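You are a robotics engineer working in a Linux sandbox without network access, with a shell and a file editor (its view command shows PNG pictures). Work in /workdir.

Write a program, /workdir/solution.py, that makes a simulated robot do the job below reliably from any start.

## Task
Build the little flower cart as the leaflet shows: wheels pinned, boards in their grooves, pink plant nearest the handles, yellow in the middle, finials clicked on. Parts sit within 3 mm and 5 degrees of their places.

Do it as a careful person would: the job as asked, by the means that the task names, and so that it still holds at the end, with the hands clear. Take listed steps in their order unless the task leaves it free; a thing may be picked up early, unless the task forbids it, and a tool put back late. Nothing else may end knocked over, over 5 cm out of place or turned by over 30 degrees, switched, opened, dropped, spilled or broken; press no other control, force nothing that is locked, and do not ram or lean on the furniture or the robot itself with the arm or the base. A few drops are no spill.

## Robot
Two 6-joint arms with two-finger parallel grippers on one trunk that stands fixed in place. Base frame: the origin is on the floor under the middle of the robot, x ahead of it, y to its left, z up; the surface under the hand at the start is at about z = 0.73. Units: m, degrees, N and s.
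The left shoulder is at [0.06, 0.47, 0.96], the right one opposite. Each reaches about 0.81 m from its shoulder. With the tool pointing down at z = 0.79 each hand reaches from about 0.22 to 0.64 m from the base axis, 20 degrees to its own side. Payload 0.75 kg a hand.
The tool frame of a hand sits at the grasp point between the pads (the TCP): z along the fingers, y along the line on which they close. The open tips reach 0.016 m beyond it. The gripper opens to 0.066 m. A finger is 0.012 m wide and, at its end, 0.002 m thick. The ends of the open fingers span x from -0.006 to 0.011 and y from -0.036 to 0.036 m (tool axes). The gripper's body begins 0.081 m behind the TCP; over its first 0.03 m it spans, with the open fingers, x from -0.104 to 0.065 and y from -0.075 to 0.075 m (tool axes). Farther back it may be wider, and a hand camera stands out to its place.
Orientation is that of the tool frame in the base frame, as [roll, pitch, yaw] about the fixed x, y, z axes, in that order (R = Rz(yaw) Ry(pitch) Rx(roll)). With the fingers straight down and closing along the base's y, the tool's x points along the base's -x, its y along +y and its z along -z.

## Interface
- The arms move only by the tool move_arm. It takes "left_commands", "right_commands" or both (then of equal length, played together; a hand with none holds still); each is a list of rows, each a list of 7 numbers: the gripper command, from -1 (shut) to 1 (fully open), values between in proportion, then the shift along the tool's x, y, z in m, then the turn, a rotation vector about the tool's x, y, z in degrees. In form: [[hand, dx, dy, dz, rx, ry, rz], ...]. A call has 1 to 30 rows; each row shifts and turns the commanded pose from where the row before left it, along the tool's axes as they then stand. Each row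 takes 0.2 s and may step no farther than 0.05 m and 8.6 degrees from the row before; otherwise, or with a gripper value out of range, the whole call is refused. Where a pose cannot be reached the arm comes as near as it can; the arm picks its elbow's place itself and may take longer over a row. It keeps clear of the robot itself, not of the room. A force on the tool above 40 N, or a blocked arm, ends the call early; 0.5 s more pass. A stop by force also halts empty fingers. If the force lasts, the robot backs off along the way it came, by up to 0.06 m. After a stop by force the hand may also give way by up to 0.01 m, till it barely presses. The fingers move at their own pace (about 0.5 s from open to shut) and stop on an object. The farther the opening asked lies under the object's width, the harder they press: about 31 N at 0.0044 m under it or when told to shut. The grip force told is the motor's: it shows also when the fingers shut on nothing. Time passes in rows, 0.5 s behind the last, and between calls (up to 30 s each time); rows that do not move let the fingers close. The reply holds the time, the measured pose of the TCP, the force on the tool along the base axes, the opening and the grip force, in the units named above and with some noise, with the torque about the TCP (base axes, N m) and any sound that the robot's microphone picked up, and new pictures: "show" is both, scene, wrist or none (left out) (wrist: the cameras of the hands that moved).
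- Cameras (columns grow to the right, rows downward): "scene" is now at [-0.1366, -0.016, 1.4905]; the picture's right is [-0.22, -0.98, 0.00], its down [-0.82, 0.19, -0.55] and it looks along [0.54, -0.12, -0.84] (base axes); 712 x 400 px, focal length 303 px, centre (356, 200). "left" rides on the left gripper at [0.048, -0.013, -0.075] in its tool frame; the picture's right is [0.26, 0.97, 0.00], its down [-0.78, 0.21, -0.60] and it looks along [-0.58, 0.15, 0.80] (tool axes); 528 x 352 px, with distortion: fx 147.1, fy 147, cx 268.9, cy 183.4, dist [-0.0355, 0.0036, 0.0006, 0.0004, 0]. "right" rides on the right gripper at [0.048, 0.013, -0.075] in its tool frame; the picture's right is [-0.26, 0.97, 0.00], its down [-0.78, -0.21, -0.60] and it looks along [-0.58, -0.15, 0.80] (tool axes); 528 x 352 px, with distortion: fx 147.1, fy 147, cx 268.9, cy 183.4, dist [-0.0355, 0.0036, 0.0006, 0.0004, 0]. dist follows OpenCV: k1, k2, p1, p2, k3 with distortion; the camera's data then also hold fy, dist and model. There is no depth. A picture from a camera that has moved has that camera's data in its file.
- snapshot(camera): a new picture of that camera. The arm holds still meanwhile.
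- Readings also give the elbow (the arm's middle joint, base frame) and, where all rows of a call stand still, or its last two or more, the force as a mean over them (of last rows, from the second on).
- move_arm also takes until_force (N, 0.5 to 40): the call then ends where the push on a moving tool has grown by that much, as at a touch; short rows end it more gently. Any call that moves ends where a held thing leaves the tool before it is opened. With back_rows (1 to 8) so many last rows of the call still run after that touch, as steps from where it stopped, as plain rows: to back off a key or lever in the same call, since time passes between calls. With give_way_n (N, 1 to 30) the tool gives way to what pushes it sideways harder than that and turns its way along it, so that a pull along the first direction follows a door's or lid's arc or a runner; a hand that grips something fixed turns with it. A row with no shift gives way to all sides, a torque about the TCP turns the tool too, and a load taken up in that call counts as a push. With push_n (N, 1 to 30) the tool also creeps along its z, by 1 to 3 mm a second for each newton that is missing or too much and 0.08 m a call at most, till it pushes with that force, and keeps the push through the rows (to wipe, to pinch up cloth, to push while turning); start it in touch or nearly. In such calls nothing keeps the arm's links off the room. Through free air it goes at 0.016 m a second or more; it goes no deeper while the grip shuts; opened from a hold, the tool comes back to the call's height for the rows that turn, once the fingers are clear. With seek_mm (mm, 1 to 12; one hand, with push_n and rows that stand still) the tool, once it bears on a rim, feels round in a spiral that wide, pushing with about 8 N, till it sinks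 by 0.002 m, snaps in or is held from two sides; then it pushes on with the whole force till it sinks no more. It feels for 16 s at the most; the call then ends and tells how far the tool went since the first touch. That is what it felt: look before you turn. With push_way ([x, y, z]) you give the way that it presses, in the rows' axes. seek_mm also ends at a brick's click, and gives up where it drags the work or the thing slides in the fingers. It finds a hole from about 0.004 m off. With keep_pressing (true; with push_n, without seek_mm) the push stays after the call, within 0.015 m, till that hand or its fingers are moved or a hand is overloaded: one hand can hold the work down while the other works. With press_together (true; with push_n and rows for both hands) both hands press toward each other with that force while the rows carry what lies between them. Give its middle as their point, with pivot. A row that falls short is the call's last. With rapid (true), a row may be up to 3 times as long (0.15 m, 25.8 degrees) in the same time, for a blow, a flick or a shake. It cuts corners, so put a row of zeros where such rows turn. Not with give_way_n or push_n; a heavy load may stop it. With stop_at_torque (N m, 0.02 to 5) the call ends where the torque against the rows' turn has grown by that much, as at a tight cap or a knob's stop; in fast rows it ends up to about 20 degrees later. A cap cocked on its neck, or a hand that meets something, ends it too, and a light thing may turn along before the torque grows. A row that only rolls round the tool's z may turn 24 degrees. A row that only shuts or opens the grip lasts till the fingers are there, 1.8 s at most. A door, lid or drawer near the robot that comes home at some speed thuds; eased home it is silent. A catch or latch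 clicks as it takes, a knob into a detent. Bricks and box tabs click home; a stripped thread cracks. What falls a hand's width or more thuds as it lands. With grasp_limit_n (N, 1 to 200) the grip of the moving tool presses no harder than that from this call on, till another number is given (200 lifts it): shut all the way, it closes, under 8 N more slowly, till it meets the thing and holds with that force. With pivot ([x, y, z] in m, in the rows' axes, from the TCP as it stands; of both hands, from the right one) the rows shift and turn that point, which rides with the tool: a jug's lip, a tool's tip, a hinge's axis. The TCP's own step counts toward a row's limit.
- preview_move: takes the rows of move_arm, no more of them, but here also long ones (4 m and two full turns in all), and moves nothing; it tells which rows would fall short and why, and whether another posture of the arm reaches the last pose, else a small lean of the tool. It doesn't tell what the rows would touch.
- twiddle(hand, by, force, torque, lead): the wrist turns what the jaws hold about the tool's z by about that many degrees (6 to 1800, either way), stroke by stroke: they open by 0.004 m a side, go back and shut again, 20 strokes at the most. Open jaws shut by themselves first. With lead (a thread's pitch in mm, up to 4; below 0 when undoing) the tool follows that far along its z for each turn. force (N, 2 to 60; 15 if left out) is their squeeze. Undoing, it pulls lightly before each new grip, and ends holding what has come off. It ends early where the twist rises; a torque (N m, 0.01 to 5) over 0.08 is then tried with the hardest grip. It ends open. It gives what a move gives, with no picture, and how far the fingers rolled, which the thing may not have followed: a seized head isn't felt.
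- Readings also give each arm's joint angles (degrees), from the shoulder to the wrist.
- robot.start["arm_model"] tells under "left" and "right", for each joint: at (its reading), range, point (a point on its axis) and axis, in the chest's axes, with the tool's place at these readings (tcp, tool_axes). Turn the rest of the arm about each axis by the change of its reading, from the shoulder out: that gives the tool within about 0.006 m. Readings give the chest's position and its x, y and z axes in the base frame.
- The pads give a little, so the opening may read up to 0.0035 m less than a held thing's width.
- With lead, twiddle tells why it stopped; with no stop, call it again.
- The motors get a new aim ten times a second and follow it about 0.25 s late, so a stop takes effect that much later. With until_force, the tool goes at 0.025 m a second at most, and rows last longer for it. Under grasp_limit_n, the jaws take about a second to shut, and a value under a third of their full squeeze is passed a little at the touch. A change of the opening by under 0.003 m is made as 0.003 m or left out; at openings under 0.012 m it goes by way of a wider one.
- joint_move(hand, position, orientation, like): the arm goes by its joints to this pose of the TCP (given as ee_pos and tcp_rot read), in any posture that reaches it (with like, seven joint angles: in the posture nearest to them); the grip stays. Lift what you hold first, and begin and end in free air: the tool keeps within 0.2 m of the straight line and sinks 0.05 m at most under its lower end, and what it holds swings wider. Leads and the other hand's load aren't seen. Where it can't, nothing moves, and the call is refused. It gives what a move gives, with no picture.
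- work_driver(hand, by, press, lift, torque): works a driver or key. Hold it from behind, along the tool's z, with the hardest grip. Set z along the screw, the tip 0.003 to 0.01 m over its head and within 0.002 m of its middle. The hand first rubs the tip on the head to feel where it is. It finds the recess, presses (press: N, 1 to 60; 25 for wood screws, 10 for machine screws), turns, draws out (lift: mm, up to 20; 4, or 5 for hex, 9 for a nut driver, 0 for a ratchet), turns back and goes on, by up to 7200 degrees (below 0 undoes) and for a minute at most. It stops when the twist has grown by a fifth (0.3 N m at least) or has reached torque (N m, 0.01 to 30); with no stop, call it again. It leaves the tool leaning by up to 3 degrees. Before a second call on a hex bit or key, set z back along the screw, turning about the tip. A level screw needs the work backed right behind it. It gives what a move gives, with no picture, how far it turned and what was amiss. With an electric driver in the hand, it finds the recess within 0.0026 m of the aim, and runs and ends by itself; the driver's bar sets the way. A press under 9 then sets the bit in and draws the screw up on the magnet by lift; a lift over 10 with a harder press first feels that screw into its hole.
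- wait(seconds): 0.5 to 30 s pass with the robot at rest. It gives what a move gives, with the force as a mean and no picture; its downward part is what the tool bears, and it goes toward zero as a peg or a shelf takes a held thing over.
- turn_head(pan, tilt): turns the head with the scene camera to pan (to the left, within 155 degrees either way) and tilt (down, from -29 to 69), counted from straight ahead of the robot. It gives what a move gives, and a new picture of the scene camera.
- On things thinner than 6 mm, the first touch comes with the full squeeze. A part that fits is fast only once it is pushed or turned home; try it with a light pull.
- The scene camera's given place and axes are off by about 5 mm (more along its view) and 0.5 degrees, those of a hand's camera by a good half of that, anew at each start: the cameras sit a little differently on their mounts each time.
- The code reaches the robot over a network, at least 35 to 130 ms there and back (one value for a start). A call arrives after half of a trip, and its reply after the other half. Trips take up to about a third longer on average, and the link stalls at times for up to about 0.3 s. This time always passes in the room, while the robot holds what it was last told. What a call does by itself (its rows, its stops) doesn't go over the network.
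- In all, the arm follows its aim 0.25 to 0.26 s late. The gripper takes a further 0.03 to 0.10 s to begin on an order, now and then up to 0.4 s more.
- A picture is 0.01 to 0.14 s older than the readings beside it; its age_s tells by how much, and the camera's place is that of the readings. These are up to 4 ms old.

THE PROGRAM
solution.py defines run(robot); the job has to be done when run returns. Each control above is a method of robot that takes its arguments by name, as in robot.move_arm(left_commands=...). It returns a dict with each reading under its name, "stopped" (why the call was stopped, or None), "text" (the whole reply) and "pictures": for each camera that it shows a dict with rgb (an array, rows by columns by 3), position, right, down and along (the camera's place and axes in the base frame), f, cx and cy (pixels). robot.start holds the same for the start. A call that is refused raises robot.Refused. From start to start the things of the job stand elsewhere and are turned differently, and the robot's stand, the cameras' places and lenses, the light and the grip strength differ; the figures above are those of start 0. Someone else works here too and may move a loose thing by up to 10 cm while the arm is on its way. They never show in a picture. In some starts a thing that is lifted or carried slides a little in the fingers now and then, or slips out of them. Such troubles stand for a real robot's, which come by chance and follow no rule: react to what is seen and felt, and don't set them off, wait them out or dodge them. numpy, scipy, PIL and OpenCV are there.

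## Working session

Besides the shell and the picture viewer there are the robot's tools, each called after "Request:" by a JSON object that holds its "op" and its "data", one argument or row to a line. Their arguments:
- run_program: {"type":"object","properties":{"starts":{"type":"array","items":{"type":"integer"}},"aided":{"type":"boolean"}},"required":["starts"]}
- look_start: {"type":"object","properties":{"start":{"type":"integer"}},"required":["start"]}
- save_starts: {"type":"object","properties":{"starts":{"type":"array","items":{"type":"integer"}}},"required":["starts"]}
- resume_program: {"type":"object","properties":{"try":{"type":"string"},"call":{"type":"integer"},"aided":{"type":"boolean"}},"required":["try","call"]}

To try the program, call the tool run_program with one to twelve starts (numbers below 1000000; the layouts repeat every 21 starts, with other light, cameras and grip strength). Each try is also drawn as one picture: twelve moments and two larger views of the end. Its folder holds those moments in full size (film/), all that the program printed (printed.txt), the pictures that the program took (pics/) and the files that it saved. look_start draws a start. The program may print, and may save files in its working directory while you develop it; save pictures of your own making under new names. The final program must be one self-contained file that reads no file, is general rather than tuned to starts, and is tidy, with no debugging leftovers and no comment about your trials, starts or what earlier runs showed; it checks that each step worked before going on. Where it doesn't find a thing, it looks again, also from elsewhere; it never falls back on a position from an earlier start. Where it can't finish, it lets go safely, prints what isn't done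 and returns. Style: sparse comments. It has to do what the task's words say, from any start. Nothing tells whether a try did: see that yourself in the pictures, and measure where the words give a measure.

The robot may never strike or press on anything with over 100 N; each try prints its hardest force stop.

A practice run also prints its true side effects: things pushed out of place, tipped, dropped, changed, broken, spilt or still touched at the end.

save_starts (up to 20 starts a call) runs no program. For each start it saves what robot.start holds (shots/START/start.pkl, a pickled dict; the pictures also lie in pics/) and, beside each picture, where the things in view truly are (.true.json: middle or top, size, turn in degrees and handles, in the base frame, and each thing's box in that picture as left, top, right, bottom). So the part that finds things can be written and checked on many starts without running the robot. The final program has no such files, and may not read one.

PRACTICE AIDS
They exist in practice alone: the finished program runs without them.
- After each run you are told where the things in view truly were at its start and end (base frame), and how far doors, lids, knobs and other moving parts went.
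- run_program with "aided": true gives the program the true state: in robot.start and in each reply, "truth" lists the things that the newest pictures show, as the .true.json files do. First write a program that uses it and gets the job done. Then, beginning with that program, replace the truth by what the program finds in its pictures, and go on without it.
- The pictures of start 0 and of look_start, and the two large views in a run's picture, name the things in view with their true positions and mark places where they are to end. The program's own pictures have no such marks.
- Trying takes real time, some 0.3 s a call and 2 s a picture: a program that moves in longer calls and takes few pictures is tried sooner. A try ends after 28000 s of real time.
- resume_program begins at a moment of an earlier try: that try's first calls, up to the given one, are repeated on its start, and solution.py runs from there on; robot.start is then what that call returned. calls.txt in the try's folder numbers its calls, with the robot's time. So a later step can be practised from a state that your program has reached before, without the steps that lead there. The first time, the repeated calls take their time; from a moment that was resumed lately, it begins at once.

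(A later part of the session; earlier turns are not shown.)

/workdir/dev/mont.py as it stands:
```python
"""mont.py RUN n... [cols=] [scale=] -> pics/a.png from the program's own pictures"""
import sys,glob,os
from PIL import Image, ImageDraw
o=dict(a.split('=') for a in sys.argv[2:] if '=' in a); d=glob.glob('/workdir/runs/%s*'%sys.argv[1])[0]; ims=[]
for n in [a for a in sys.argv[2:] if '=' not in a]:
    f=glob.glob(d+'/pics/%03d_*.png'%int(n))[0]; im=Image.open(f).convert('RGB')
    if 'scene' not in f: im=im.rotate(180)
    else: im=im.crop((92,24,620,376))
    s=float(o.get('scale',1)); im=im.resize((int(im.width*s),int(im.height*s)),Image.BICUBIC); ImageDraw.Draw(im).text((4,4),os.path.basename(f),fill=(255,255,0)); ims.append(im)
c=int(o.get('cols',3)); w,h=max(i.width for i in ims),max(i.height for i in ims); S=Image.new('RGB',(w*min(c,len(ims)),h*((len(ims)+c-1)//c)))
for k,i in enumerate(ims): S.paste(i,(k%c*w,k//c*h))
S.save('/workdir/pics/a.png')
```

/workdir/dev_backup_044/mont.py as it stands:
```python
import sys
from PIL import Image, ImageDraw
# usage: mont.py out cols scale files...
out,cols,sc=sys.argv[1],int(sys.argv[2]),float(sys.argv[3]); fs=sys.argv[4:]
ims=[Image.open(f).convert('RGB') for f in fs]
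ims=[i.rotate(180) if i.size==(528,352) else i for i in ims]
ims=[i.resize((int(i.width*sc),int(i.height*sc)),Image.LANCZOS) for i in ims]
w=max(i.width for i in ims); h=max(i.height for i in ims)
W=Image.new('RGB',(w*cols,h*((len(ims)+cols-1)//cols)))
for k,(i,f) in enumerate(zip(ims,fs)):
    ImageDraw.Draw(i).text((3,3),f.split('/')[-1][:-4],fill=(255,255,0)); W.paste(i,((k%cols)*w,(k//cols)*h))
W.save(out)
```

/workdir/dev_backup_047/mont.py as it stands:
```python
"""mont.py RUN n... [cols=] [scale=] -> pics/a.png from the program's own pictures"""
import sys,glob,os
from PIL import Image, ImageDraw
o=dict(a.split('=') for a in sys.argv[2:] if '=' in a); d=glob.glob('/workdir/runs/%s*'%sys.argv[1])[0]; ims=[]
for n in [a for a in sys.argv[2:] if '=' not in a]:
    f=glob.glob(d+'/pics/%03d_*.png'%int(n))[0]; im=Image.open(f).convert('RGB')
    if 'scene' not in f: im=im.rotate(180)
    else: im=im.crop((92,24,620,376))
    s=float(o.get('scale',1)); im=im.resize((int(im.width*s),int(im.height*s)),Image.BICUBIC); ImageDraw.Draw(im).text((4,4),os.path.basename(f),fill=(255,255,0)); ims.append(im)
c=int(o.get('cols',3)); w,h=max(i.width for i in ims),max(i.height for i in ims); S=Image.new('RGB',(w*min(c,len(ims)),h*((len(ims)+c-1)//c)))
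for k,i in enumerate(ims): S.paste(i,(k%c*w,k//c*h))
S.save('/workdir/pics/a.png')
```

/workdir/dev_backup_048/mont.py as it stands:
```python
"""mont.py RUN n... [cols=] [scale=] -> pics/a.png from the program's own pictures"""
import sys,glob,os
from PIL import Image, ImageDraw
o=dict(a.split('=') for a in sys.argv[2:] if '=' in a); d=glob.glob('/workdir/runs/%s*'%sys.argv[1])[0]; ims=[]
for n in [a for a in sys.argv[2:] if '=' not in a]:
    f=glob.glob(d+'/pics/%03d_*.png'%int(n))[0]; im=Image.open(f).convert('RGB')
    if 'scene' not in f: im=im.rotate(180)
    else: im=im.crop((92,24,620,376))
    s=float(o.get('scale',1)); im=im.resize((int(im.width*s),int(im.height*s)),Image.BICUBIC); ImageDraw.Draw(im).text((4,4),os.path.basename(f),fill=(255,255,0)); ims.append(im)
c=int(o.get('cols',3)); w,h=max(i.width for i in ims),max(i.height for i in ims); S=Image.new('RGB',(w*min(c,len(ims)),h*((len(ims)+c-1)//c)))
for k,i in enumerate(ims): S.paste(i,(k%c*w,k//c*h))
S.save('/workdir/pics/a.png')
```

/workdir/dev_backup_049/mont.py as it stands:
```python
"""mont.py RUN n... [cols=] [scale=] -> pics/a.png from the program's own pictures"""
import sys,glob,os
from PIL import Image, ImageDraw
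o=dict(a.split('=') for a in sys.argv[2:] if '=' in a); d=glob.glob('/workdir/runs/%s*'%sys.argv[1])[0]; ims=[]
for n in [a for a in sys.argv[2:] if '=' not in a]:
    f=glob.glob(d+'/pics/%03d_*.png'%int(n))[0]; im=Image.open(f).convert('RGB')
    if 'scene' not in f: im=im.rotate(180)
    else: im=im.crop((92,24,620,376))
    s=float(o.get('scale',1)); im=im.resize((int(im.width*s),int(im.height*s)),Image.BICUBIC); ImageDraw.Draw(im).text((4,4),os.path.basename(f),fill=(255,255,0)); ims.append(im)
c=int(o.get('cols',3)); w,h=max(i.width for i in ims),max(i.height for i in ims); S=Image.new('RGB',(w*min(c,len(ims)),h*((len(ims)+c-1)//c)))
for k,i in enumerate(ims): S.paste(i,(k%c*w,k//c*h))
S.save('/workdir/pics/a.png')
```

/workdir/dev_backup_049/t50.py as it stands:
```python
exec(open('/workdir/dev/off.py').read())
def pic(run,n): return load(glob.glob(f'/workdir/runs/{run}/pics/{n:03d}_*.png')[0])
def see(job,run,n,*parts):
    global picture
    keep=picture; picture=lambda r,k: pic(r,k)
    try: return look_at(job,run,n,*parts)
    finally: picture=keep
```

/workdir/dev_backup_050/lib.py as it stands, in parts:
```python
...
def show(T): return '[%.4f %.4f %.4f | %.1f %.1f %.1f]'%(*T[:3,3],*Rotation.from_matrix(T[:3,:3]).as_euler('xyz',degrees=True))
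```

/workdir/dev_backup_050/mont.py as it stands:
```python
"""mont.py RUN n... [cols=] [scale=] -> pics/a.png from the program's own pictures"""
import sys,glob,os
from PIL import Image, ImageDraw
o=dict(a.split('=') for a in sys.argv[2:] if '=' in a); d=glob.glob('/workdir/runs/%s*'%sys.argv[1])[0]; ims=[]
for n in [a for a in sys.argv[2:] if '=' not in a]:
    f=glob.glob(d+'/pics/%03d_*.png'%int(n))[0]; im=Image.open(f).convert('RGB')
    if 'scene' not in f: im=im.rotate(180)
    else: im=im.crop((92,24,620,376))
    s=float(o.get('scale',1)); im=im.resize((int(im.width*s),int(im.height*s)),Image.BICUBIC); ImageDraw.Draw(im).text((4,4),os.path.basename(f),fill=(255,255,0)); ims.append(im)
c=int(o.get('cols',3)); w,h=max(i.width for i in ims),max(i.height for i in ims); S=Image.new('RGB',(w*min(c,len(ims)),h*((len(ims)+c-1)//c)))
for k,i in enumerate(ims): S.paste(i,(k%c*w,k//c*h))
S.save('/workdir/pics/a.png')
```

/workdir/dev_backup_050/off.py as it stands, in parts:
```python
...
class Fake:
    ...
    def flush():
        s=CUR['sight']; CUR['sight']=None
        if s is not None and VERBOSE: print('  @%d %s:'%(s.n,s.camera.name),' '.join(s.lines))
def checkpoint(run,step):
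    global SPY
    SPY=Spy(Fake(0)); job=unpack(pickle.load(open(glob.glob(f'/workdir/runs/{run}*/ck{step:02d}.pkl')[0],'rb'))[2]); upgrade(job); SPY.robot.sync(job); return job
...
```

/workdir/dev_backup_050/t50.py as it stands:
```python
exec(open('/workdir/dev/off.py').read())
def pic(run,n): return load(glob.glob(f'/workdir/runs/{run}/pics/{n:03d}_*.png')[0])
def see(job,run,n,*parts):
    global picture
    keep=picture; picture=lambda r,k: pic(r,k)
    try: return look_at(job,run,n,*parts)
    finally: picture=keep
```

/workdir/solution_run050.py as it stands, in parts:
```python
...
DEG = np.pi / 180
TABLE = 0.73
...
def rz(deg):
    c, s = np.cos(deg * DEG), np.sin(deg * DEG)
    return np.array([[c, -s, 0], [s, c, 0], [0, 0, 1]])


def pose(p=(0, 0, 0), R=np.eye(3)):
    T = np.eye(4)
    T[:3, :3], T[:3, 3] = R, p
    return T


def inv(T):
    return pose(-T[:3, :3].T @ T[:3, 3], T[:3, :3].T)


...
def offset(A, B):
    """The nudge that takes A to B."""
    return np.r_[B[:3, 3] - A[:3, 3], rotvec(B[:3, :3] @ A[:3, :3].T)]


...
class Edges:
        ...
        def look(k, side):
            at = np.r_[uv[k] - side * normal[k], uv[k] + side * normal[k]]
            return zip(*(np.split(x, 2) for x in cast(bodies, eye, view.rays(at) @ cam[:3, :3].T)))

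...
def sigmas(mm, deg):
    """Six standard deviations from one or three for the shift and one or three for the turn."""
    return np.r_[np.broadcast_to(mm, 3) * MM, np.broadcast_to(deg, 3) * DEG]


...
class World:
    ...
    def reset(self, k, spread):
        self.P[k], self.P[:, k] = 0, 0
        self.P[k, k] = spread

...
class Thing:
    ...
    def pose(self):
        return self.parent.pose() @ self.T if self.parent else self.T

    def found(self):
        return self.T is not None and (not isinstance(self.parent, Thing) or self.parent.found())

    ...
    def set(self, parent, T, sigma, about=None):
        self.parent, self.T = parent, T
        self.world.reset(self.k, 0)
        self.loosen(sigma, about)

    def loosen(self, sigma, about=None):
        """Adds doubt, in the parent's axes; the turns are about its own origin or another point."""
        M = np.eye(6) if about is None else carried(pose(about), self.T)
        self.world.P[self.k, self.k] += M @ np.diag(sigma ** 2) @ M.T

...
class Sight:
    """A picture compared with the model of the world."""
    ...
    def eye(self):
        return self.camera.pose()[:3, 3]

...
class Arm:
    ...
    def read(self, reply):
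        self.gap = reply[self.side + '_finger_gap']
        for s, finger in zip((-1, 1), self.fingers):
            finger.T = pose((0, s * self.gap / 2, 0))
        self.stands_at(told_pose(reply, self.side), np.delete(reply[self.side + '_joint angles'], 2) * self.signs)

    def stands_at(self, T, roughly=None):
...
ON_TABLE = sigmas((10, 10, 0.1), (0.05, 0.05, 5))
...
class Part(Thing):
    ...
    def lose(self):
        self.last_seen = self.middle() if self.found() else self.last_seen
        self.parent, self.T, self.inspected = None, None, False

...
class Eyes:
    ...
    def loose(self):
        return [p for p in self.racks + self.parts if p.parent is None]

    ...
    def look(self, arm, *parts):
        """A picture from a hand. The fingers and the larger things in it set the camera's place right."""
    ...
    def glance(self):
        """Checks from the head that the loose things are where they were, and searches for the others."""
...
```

View /workdir/pics/a.png

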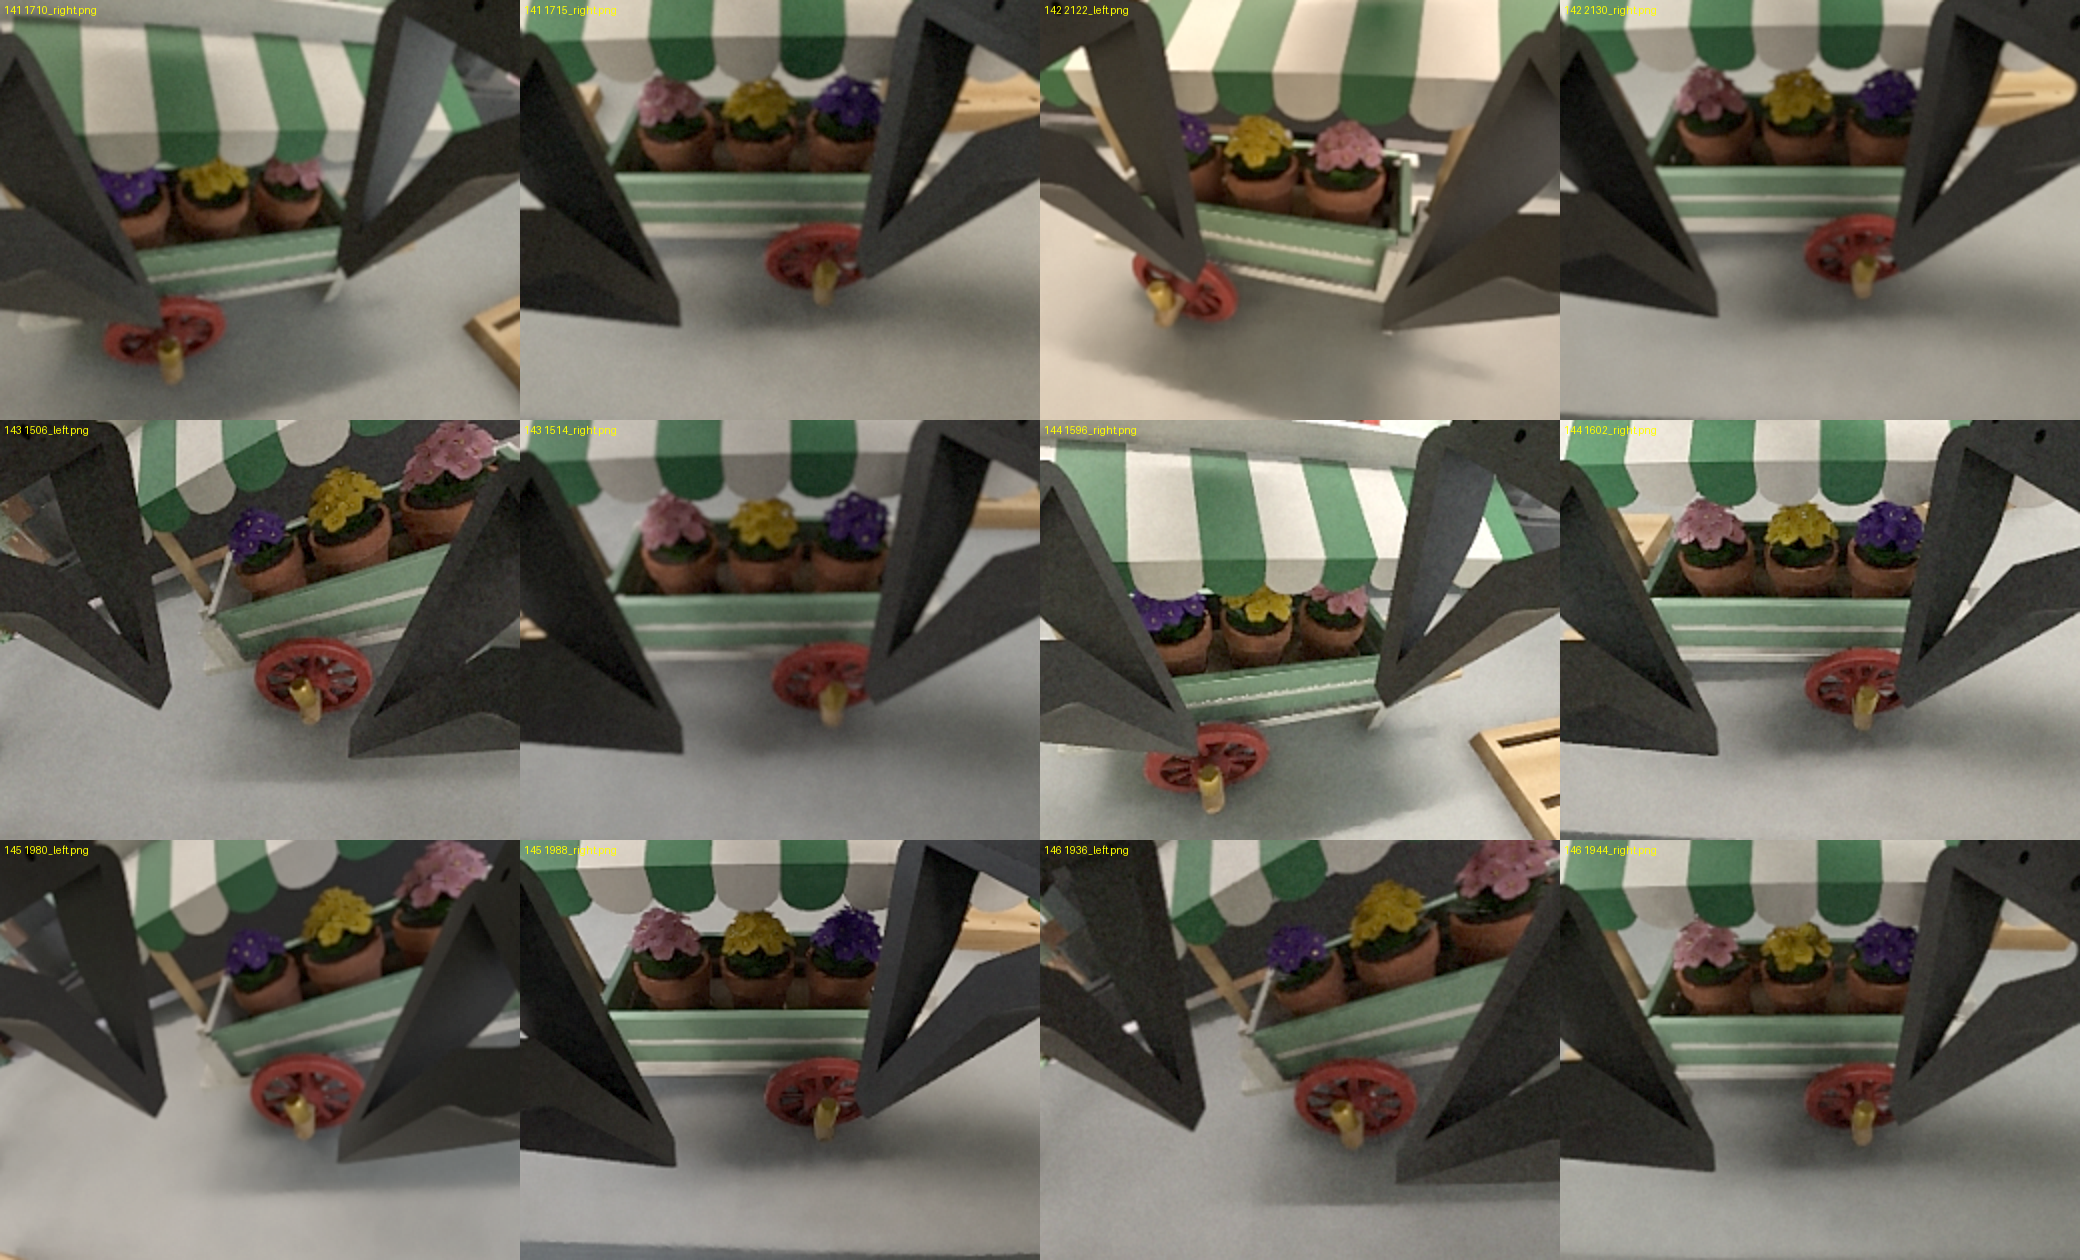

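```bash
cd /workdir && wc -l runs/050_start142/calls.txt; sed -n 1,5p runs/050_start142/calls.txt | cut -c1-200; ls runs/050_start142/pics | grep png | sort -n | awk -F_ '$1>1150' | tr '\n' ' '; grep -n "scene" runs/050_start142/calls.txt | cut -c1-100 | tail -20
```

```text
2074 runs/050_start142/calls.txt
1 0.8 s joint_move
2 7.4 s move_arm
3 10.6 s move_arm
4 11.4 s joint_move
5 12.2 s joint_move
1155_right.png 1157_left.png 1165_right.png 1167_left.png 1182_right.png 1184_left.png 1190_right.png 1193_left.png 1202_right.png 1204_left.png 1208_scene.png 1213_right.png 1217_right.png 1233_right.png 1239_right.png 1241_left.png 1247_right.png 1249_left.png 1265_right.png 1267_left.png 1273_right.png 1275_left.png 1285_right.png 1287_left.png 1291_scene.png 1301_left.png 1308_scene.png 1309_scene.png 1315_left.png 1319_left.png 1333_left.png 1338_left.png 1340_right.png 1345_left.png 1347_right.png 1354_left.png 1356_right.png 1360_left.png 1362_right.png 1369_left.png 1371_right.png 1375_left.png 1377_right.png 1391_left.png 1393_right.png 1397_left.png 1399_right.png 1411_left.png 1413_right.png 1417_left.png 1419_right.png 1428_left.png 1430_right.png 1434_left.png 1436_right.png 1448_left.png 1450_right.png 1454_left.png 1456_right.png 1463_left.png 1465_right.png 1469_left.png 1471_right.png 1483_left.png 1485_right.png 1489_left.png 1491_right.png 1499_left.png 1502_right.png 1506_left.png 1508_right.png 1520_left.png 1522_right.png 1526_left.png 1528_right.png 1535_left.png 1537_right.png 1541_left.png 1543_right.png 1558_left.png 1560_right.png 1564_left.png 1566_right.png 1579_left.png 1581_right.png 1585_left.png 1587_right.png 1594_left.png 1596_right.png 1600_left.png 1602_right.png 1609_left.png 1611_right.png 1615_left.png 1617_right.png 1631_left.png 1633_right.png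 1637_left.png 1639_right.png 1648_left.png 1650_right.png 1654_left.png 1656_right.png 1663_left.png 1665_right.png 1669_left.png 1671_right.png 1678_left.png 1680_right.png 1684_left.png 1686_right.png 1693_left.png 1695_right.png 1699_left.png 1701_right.png 1708_left.png 1710_right.png 1714_left.png 1716_right.png 1729_left.png 1731_right.png 1735_left.png 1737_right.png 1744_left.png 1746_right.png 1750_left.png 1752_right.png 1761_left.png 1763_right.png 1779_left.png 1805_left.png 1809_scene.png 1810_scene.png 1814_left.png 1818_left.png 1823_left.png 1828_left.png 1840_left.png 1845_left.png 1847_right.png 1851_left.png 1853_right.png 1861_left.png 1863_right.png 1867_left.png 1869_right.png 1883_left.png 1885_right.png 1893_left.png 1895_right.png 1904_left.png 1907_right.png 1911_scene.png 1917_left.png 1921_left.png 1927_left.png 1932_left.png 1946_left.png 1951_left.png 1953_right.png 1956_left.png 1958_right.png 1965_left.png 1967_right.png 1975_left.png 1977_right.png 1981_scene.png 1988_left.png 1993_left.png 2005_left.png 2010_left.png 2012_right.png 2016_left.png 2018_right.png 2034_left.png 2036_right.png 2040_left.png 2042_right.png 2050_left.png 2052_right.png 2060_left.png 2065_left.png 2073_right.png 2079_right.png 2122_left.png 2130_right.png 
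```

View /workdir/runs/050_start142/film.png

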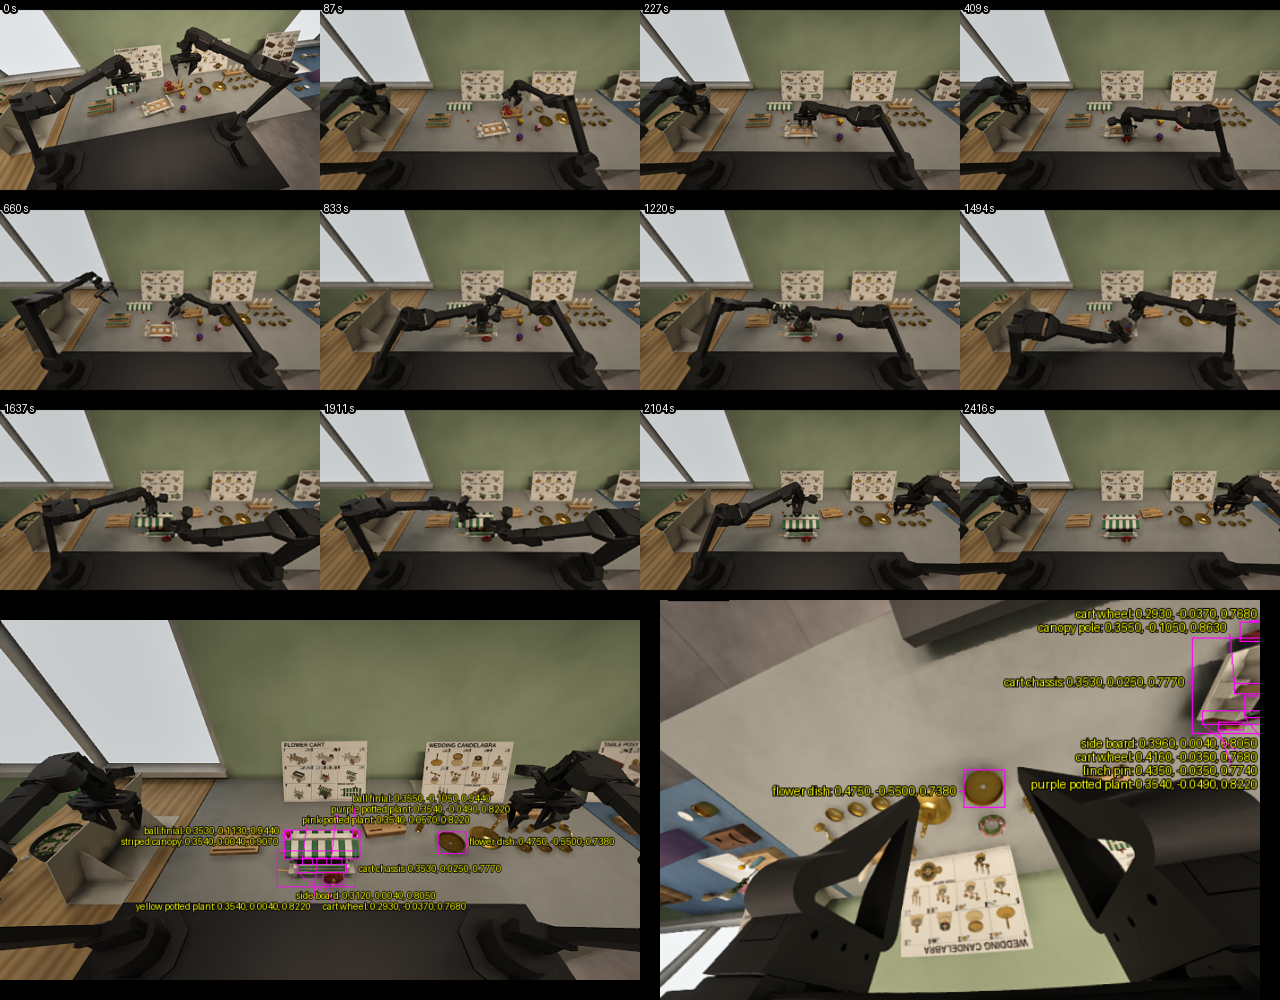

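```bash
cd /workdir && python dev/mont.py 050_start142 1301 1315 1319 1333 1338 1340 1354 1356 1520 1522 1761 1763 1840 1845 1847 1885 cols=4
```

```text
(no output)
```

View /workdir/pics/a.png

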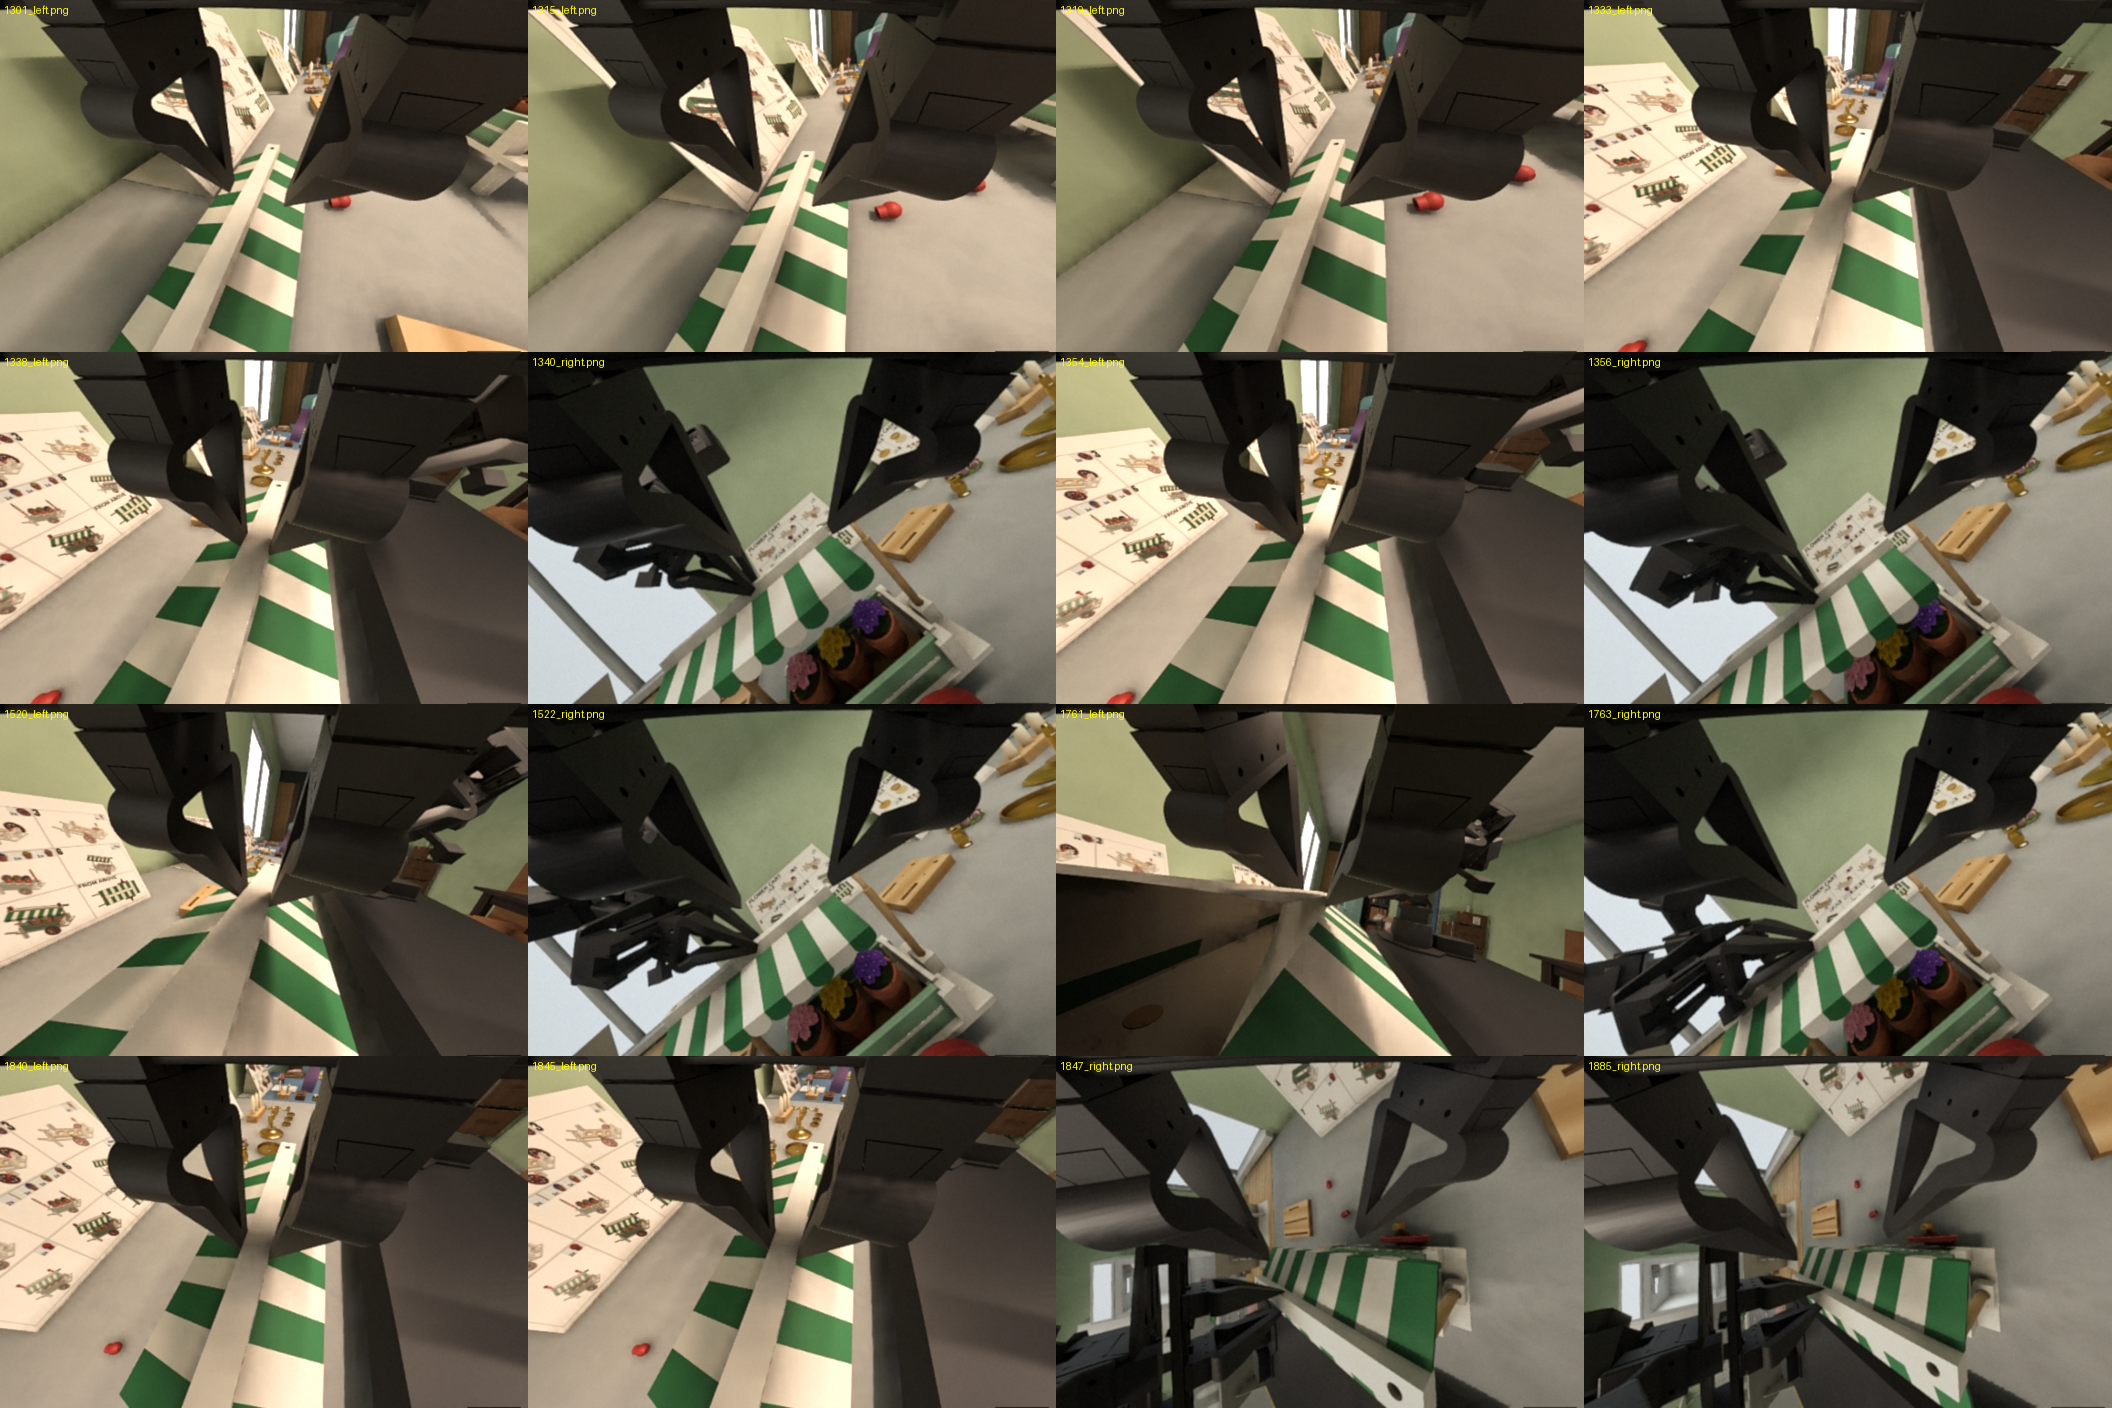

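```bash
cd /workdir && cat dev/off.py; sed -n '/^def leaflet_steps/,/^$/p' dev/55_plan.py dev/30_shapes.py; grep -n -i "canopy" dev/30_shapes.py dev/55_plan.py | cut -c1-220; awk '$1>=1255 && $1<=1300' runs/050_start142/calls.txt | cut -c1-120
```

```text
"""offline dry run: perfect servo, perfect vision"""
exec(open('/workdir/dev/lib.py').read())
exec(open('/workdir/dev/wrap.py').read())
LAST=99; VERBOSE=0; SAVE_STATES=0; RESUME=HOOK=None; SAVE_CK=False; LOGF=sys.stdout
class Fake:
    Refused=Exception
    def __init__(s,n):
        s.start=pickle.load(open(f'/workdir/shots/{n}/start.pkl','rb')); s.r={k:v for k,v in s.start.items() if k!='pictures'}; s.r['stopped']=None; s.job=None; s.r['text']=''
    def set(s,side,T):
        a=[x for x in s.job.arms if x.side==side][0]; q=solve(a.shoulder,T)
        s.r[side+'_ee_pos']=T[:3,3]; s.r[side+'_tcp_rot']=Rotation.from_matrix(T[:3,:3]).as_euler('xyz',degrees=True); s.r[side+'_joint angles']=np.insert(q*a.signs,2,0)
    def sync(s,job):
        s.job=job
        for a in job.arms: s.set(a.side,chain(a.shoulder,a.q)[2]); s.r[a.side+'_finger_gap']=a.gap; a.reply=s.r
    def out(s,dt): s.r['time']+=dt; return dict(s.r)
    def joint_move(s,hand,position,orientation,like):
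        s.set(hand,pose(position,Rotation.from_euler('xyz',orientation,degrees=True).as_matrix())); return s.out(0.9)
    def move_arm(s,**k):
        for side in ('left','right'):
            rows=k.get(side+'_commands'); T=told_pose(s.r,side)
            if rows is None: continue
            for r in rows: T=T@pose(r[1:4],turn(np.array(r[4:])*DEG))
            s.set(side,T); g=(rows[-1][0]+1)*0.033
            s.r[side+'_finger_gap']=g if g>0 else s.width; n=len(rows)
        return s.out(0.7+0.2*n)
    def wait(s,seconds): return s.out(seconds)
    def turn_head(s,**k): return s.out(1)
    def snapshot(s,camera): return {'pictures':s.start['pictures']}
def dry():
    before(Job,'tug',lambda s,p,g,*a: note('TUG',p.name,mm((g-p.T)[:2,3])))
    Servo.lag=lambda s,q,w: np.zeros(6); Servo.learn=lambda *a: None
    def fit(s,*things,doubting=()):
        f=s.trace(*things); found=[t for t,n in zip(things,f.edges.seen) if n>5]
        if found: s.world.correct(f.J,f.noise,f.y,f.foreseen())
        s.found+=found; return found
    Sight.fit=fit; Sight.presence=lambda s,t: 0.6
    def find(s,part,sight,near=None): part.inspected=True; return True
    Eyes.find=find; Eyes.glance=lambda s: None; Eyes.overview=lambda s: s.park_both()
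    def click(s): s.clicked=True
    f=Job.click_finials
    def cf(s):
        try: f(s)
        except Trouble as e:
            if 'clicked' not in str(e): raise
        click(s)
    cf.__name__='click_finials'; Job.click_finials=cf
    before(Job,'grip',lambda s,m: setattr(SPY.robot,'width',m.grasp.width))
    global flush
    def flush():
        s=CUR['sight']; CUR['sight']=None
        if s is not None and VERBOSE: print('  @%d %s:'%(s.n,s.camera.name),' '.join(s.lines))
def checkpoint(run,step):
    global SPY
    SPY=Spy(Fake(0)); job=unpack(pickle.load(open(glob.glob(f'/workdir/runs/{run}*/ck{step:02d}.pkl')[0],'rb'))[2]); upgrade(job); SPY.robot.sync(job); return job
import re,ast
def layout(s):
    L=[]
    for f in glob.glob(f'/workdir/shots/{s}/pics/*.true.json')+glob.glob(f'/workdir/shots/{s}/*.true.json'):
        d=json.load(open(f)); L+=d if isinstance(d,list) else d.get('things',[])
    if s<10:
        for x in pickle.load(open(f'/workdir/runs/011_start{s}/log.pkl','rb')):
            for r in x:
                if isinstance(r,dict) and r.get('truth'): L+=r['truth']
    U=[]
    for t in L:
        if 'centre' in t and not any(u['name']==t['name'] and np.linalg.norm(np.subtract(u['centre'],t['centre']))<0.02 for u in U): U.append(t)
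    return U
def from_truth(s):
    global SPY
    SPY=Spy(Fake(s)); job=Job(SPY); SPY.robot.sync(job); L=layout(s); get=lambda n:[t for t in L if t['name']==n]
    flat=lambda t:pose((*t['centre'][:2],TABLE),rz(t['yaw'])); sg=sigmas((1,1,0.1),(0.05,0.05,0.3)); miss=[]
    job.canopy.set(None,flat(get('striped canopy')[0]),sg); job.cart.set(None,flat(get('cart chassis')[0])@pose((0.02,0,0)),sg)
    for p,c in zip(job.parts[2:5],PLANTS): p.set(None,flat(get(c+' potted plant')[0]),sg)
    F=get('ball finial')
    for p,t in zip(job.parts[5:7],F+[dict(centre=[0.6,0.5-0.1*i,0.739],yaw=50) for i in range(2)]): p.set(None,pose(t['centre'],rz(t['yaw']+180)@ry(81)),sg)
    W=get('wheel rack'); B=get('board rack'); wh=get('cart wheel'); po=get('canopy pole'); sb=get('side board'); tb=get('tail board')
    if W: T=flat(W[0])
    elif len(wh)==2: T=pose((*np.mean([t['centre'][:2] for t in wh],0),TABLE),rz(wh[0]['yaw']))@pose((0.045,0,0))
    elif len(po)==2: T=pose((*np.mean([t['centre'][:2] for t in po],0),TABLE),rz(po[0]['yaw']))@pose((-0.065,0,0))
    else: T=pose((0.58,-0.27,TABLE),rz(-88)); miss.append('W')
    job.racks[0].set(None,T,sg)
    if B: T=flat(B[0])
    elif tb: T=flat(tb[0])@pose((0,-0.05,0))
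    elif len(sb)==2: T=pose((*np.mean([t['centre'][:2] for t in sb],0),TABLE),rz(sb[0]['yaw']))@pose((0,0.025,0))
    else: T=pose((0.47,0.31,TABLE),rz(-88)); miss.append('B')
    job.racks[1].set(None,T,sg)
    lying=[t for t in get('linch pin') if t['centre'][2]<0.745]; pins=[p for p in job.parts if p.name=='linch pin']
    for p,t in zip(pins,lying): p.set(None,pose(t['centre'],rz(t['yaw'])@ry(90))@pose((0,0,0.0015)),sg)
    for p in job.parts+job.racks: p.inspected=True
    job.surveyed=True; job.world.strangers=[Shape([box(UNKNOWN,(527,600),np.array((-480,-424))+100*(s==5),(730,800))])]
    for a in job.arms:
        a.stands_at(pose(a.shoulder*(1,1.17,1)+(0.24,0,0.09),ry(180)))
        job.world.reset(a.k_offsets,np.eye(6)*(0.15*DEG)**2); job.world.reset(a.camera.k,np.diag(sigmas(0.4,0.15)**2))
    SPY.robot.sync(job); job.info='W %s lying %d finials %d %s'%(show(job.racks[0].T),len(lying),len(F),miss); return job
def picture(run,n):
    """the picture behind overlay number n"""
    d=(glob.glob(f'/workdir/runs/{run}')+glob.glob(f'/workdir/runs/{run}*'))[0]
    os_=sorted(int(f[-8:-4]) for f in glob.glob(d+'/o*.jpg')); ps=sorted(glob.glob(d+'/pics/*.png'),key=lambda f:int(os.path.basename(f).split('_')[0]))
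    calls=[l.split() for l in open(d+'/calls.txt')]; snaps=[int(c[0]) for c in calls if c[-1]=='snapshot']
    k=len(snaps)-snaps.index(n); return load(ps[-k])
def sight_at(job,run,n,gap=None):
    v=picture(run,n); name=v.path.split('_')[-1][:-4]
    if name=='scene': s=Sight(job.world,job.head,v)
    else:
        a=job.arms[name=='right']; a.stands_at(v.told@inv(a.mount))
        if gap is not None:
            a.gap=gap
            for sg,f in zip((-1,1),a.fingers): f.T=pose((0,sg*gap/2,0))
        s=Sight(job.world,a.camera,v)
    s.lines=[]; s.Es=[]; s.n=n; return s

def look_at(job,run,n,*parts,gap=0.066):
    s=sight_at(job,run,n,gap); job.sight=lambda arm=None: s; SPY.n=n; CUR['sight']=s
    if s.camera is not job.head: job.look(s.camera.parent,*parts)
    return s
def leaflet_steps():
    sides = (-1, 1)
    return [*(Slot('wheel', (40, s * 62.2, 39), 40.8, 3, 8, rx(90), s * EY, 0.8, 1.3) for s in sides[::-1]),
            *(Slot('linch pin', (40, s * 80.8, 45), 19, 0.5, drop=7) for s in sides),
            Slot('tail board', (-90, 0, 75), 34, 0.4, R=rz(90)),
            *(Slot('side board', (0, s * 42, 75), 34, 0.4) for s in sides),
            *(Slot(name + ' plant', (x, 0, 56), 8, 1.8, 45) for name, x in zip(PLANTS, (-53, 0, 53))),
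            *(Slot('pole', (s * 109, 0, 56), 24, 1.5, 30) for s in sides),
            Slot('canopy', (0, 0, 153), 24, 1.8),
            *(Slot('finial', (s * 109, 0, 214), 8, 1.4, slack=2.8) for s in sides)]

dev/30_shapes.py:48:def canopy():
dev/30_shapes.py:66:CHASSIS, WHEEL, CANOPY = chassis(), wheel(), canopy()
dev/55_plan.py:219:    'canopy': Kind(CANOPY, [Rest(UPRIGHT, 180), Rest(rx(180), 180, FALLEN), Rest(rx(144), 360, FALLEN)],
dev/55_plan.py:254:            Slot('canopy', (0, 0, 153), 24, 1.8),
1255 1554.6 s snapshot
1256 1555.0 s snapshot
1257 1556.5 s move_arm
1258 1563.2 s move_arm
1259 1566.6 s move_arm
1260 1567.4 s joint_move
1261 1568.5 s wait
1262 1568.5 s snapshot
1263 1569.6 s joint_move
1264 1570.4 s joint_move
1265 1571.5 s wait
1266 1571.5 s snapshot
1267 1572.7 s joint_move
1268 1573.6 s joint_move
1269 1574.5 s move_arm
1270 1575.3 s joint_move
1271 1576.1 s joint_move
1272 1576.9 s joint_move
1273 1577.6 s joint_move
1274 1578.4 s joint_move
1275 1579.2 s joint_move
1276 1586.0 s move_arm
1277 1586.9 s move_arm
1278 1587.8 s joint_move
1279 1588.8 s wait
1280 1588.8 s snapshot
1281 1596.8 s move_arm
1282 1602.5 s move_arm
1283 1603.3 s joint_move
1284 1604.3 s wait
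1285 1604.4 s snapshot
1286 1605.7 s wait
1287 1605.7 s snapshot
1288 1606.9 s joint_move
1289 1607.7 s joint_move
1290 1608.5 s joint_move
1291 1609.6 s wait
1292 1609.6 s snapshot
1293 1610.9 s wait
1294 1610.9 s snapshot
1295 1611.9 s joint_move
1296 1612.7 s joint_move
1297 1613.5 s joint_move
1298 1614.2 s joint_move
1299 1615.0 s joint_move
1300 1616.0 s wait
```

```bash
cd /workdir && sed -n 40,66p dev/30_shapes.py; sed -n 215,226p dev/55_plan.py; cat > /tmp/t9.py <<'E'
exec(open('/workdir/dev/t50.py').read())
run='050_start142'
job=checkpoint('047_start121',14); arm=job.arms[0]; right=job.arms[1]
slot=job.slots[12]; can=job.canopy
def setgap(a,gap):
    a.gap=gap
    for sg,f in zip((-1,1),a.fingers): f.T=pose((0,sg*gap/2,0))
def sight(a=None):
    n=queue.pop(0); v=pic(run,n)
    if a: assert a.side in v.path; a.stands_at(v.told@inv(a.mount))
    else: job.head.set(None,v.told,sigmas(5,0.5))
    s=Sight(job.world,a.camera if a else job.head,v); flush(); s.lines=[]; s.Es=[]; s.n=n; CUR['sight']=s; SPY.n=n; return s
job.sight=sight
for a in job.arms:
    job.world.reset(a.k_offsets,np.eye(6)*(0.6*DEG)**2); job.world.reset(a.camera.k,np.diag(sigmas(2,0.4)**2))
job.cart.set(None,pose((0.353,0.025,TABLE),rz(-89))@pose((0.0207,0,0)),sigmas((1,1,0.1),(0.05,0.05,0.5)))
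for p in job.loose():
    if p is not job.cart: p.lose()
queue=[1308]; job.glance(); flush(); print([(p.name,show(p.T)) for p in job.loose() if p.found()])
setgap(arm,0.03)
for n in (1301,1315,1319):
    queue=[n]; can.loosen(ON_TABLE/8); job.look(arm,can); flush(); print('canopy',show(can.T),'tool in canopy',show(inv(can.T)@arm.pose()))
T=inv(arm.pose())@can.T
G=sorted(range(len(can.kind.grasps)),key=lambda g:np.linalg.norm(offset(can.kind.grasps[g].held,inv(T))*[1,1,1,.1,.1,.1])); print([(g,show(can.kind.grasps[g].held)) for g in G[:4]])
pickle.dump(1,open('/tmp/x','wb'))
E
cd /tmp/scr && python /tmp/t9.py 2>&1 | cut -c1-400
```

```text
def plant(colour):
    soil = [Cone(DARK, (0, 0, 40), (0, 0, 43.5), 20.5)]
    return Shape([*lathe(CLAY, [(0, 16.3), (32, 21.2)]), Cone(CLAY, (0, 0, 32), (0, 0, 43.5), 23, cuts=soil),
                  *lathe(DARK, [(40, 12), (55, 17)], edges=False),
                  *lathe(colour, [(55, 20.5), (63, 18.5), (71, 7)], edges=False)])


def canopy():
    solids = [box(WHITE, (-121, 121), (-9, 9), (33, 49),
                  cuts=[Cone(DARK, (x, 0, 33), (x, 0, 49), 3.6) for x in (-109, 109)])]
    for s, k in itertools.product((-1, 1), range(11)):
        colour, xs = (GREEN, WHITE)[k % 2], (22 * k - 121, 22 * k - 99)
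        slope = pose((0, 0, 41.3 * MM), rz(90 - 90 * s) @ rx(-25.5))
        solids += [box(colour, xs, (9, 61), (-2, 0), T=slope), box(colour, xs, (s * 53, s * 55), (0, 15), edges=False)]
    return Shape(solids)


def finger(s):
    """In the tool's axes, with the jaws shut."""
    sections = [(16, -1.65, 8.45, -0.1, 1.74), (-36, -20.7, 18.6, 5.24, 24.8), (-44, -23, 26, 6, 25.5),
                (-58, -25, 28, 7, 27), (-81, -23, 22, 8, 27)]
    sections = [(z, x0, x1, s * y0, s * y1) for z, x0, x1, y0, y1 in sections]
    return Shape([Block(BLACK, a, b, edges=a[0] > 0) for a, b in zip(sections, sections[1:])])


CHASSIS, WHEEL, CANOPY = chassis(), wheel(), canopy()
    'pole': Kind(POLE, [Rest(UPRIGHT, 1, 20), Rest(ry(90), 360), *propped(ry, 35, 65, 115)],
                 leaning((0, 0, 110), 10, 18, 4, TILTS) + leaning((0, 0, 80), 10, 14, 2, ANY_TILT, 1)
                 + [g for z in (15, 45, 120) for g in leaning((0, 0, z), 10, 10, 2, (90, 65, 115, -90, -65, -115), ROUGH)],
                 ROUND, [(0, 0, 0)]),
    'canopy': Kind(CANOPY, [Rest(UPRIGHT, 180), Rest(rx(180), 180, FALLEN), Rest(rx(144), 360, FALLEN)],
                   [g for x in (0, 25, -25, 45, -45) for g in leaning((x, 0, 43), 18, 20, 1.5, TILTS[:7], (x / 50) ** 2, SKEWS)]
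                   + [g for x in (65, -65, 95, -95) for g in leaning((x, 0, 43), 18, 16, 1, TILTS[:5], 0, (20, -20, 26, -26))]
                   + [g for y in (54, -54) for g in leaning((0, y, 8), 3, 17, 2, TILTS[3:7], ROUGH, turned=rx(180))],
                   HALF, [(-109, 0, 33), (109, 0, 33)]),
    'finial': Kind(FINIAL, [Rest(ry(81), 360), Rest(UPRIGHT, 1), Rest(rx(180), 1, FALLEN)],
                   leaning((0, 0, 3), 18, 12, 3, ANY_TILT) + end_on(-12, 12)
                   + lying((0, 0, 3), 19, 14, (0, 25, -25), 1) + lying((0, 0, -1), 24.5, 10, (50, -50), 1), ROUND, [(0, 0, -12)]),
#1308 0s find wheel rack [550.8 -289.0 730.0 | 0.0 -0.0 -81.8]
#1308 0s find board rack [469.8 355.1 730.0 | -0.0 0.0 92.2]
#1308 0s find canopy [659.5 222.3 730.0 | 0.0 -0.0 89.5]
#1308 0s find finial [559.6 157.1 742.0 | 0.0 -0.0 -0.0]
#1308 0s find finial [461.4 99.6 742.0 | 0.0 0.0 -4.0]
  @1308 scene: (chassi 0.01) <wheel [28.1, 23.2]> wheelR 0.97/81~1.4 ; (wheel 0.70) <board [27.5, 29.9]> boardR 0.90/94~0.6 ; (board 0.62) canopy 0.91/134~3.8 ; (canopy 0.68) finial 1.00/14~0.9 ; (finial 0.31) finial 0.78/9~1.9 ; (finial 0.36)
[('wheel rack', '[550.6 -288.8 730.0 | 0.0 -0.0 -81.8]'), ('board rack', '[470.0 355.0 730.0 | -0.0 0.0 92.2]'), ('canopy', '[659.3 222.4 730.0 | 0.0 -0.0 89.5]'), ('chassis', '[353.4 4.3 730.0 | 0.0 0.0 -89.0]'), ('finial', '[559.4 157.3 742.0 | 0.0 -0.0 -0.0]'), ('finial', '[461.4 99.6 742.0 | 0.0 0.0 -4.0]')]
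  @1301 left: f0.47 !wheelR 0.42/21~16.3 boardR 0.74/30~18.2 canopy 0.99/580~17.7 ;
canopy [667.3 224.1 730.0 | 0.0 0.0 88.7] tool in canopy [12.1 25.9 100.7 | 172.0 15.1 1.4]
  @1315 left: f0.48 !wheelR 0.28/10~0.5 canopy 0.98/541~0.6 ;
canopy [667.6 224.0 730.0 | 0.0 0.0 88.8] tool in canopy [-4.8 19.5 99.3 | 165.5 15.5 0.2]
  @1319 left: f0.48 !wheelR 0.41/12~0.1 canopy 0.98/500~0.3 ;
canopy [667.8 224.1 730.0 | 0.0 0.0 88.7] tool in canopy [-10.2 13.7 79.3 | 165.8 15.0 0.3]
[(327, '[11.9 54.0 -0.1 | 0.0 42.0 180.0]'), (331, '[11.9 -54.0 -0.1 | 0.0 42.0 180.0]'), (325, '[9.9 54.0 -2.4 | 0.0 30.0 180.0]'), (329, '[9.9 -54.0 -2.4 | 0.0 30.0 180.0]')]
```

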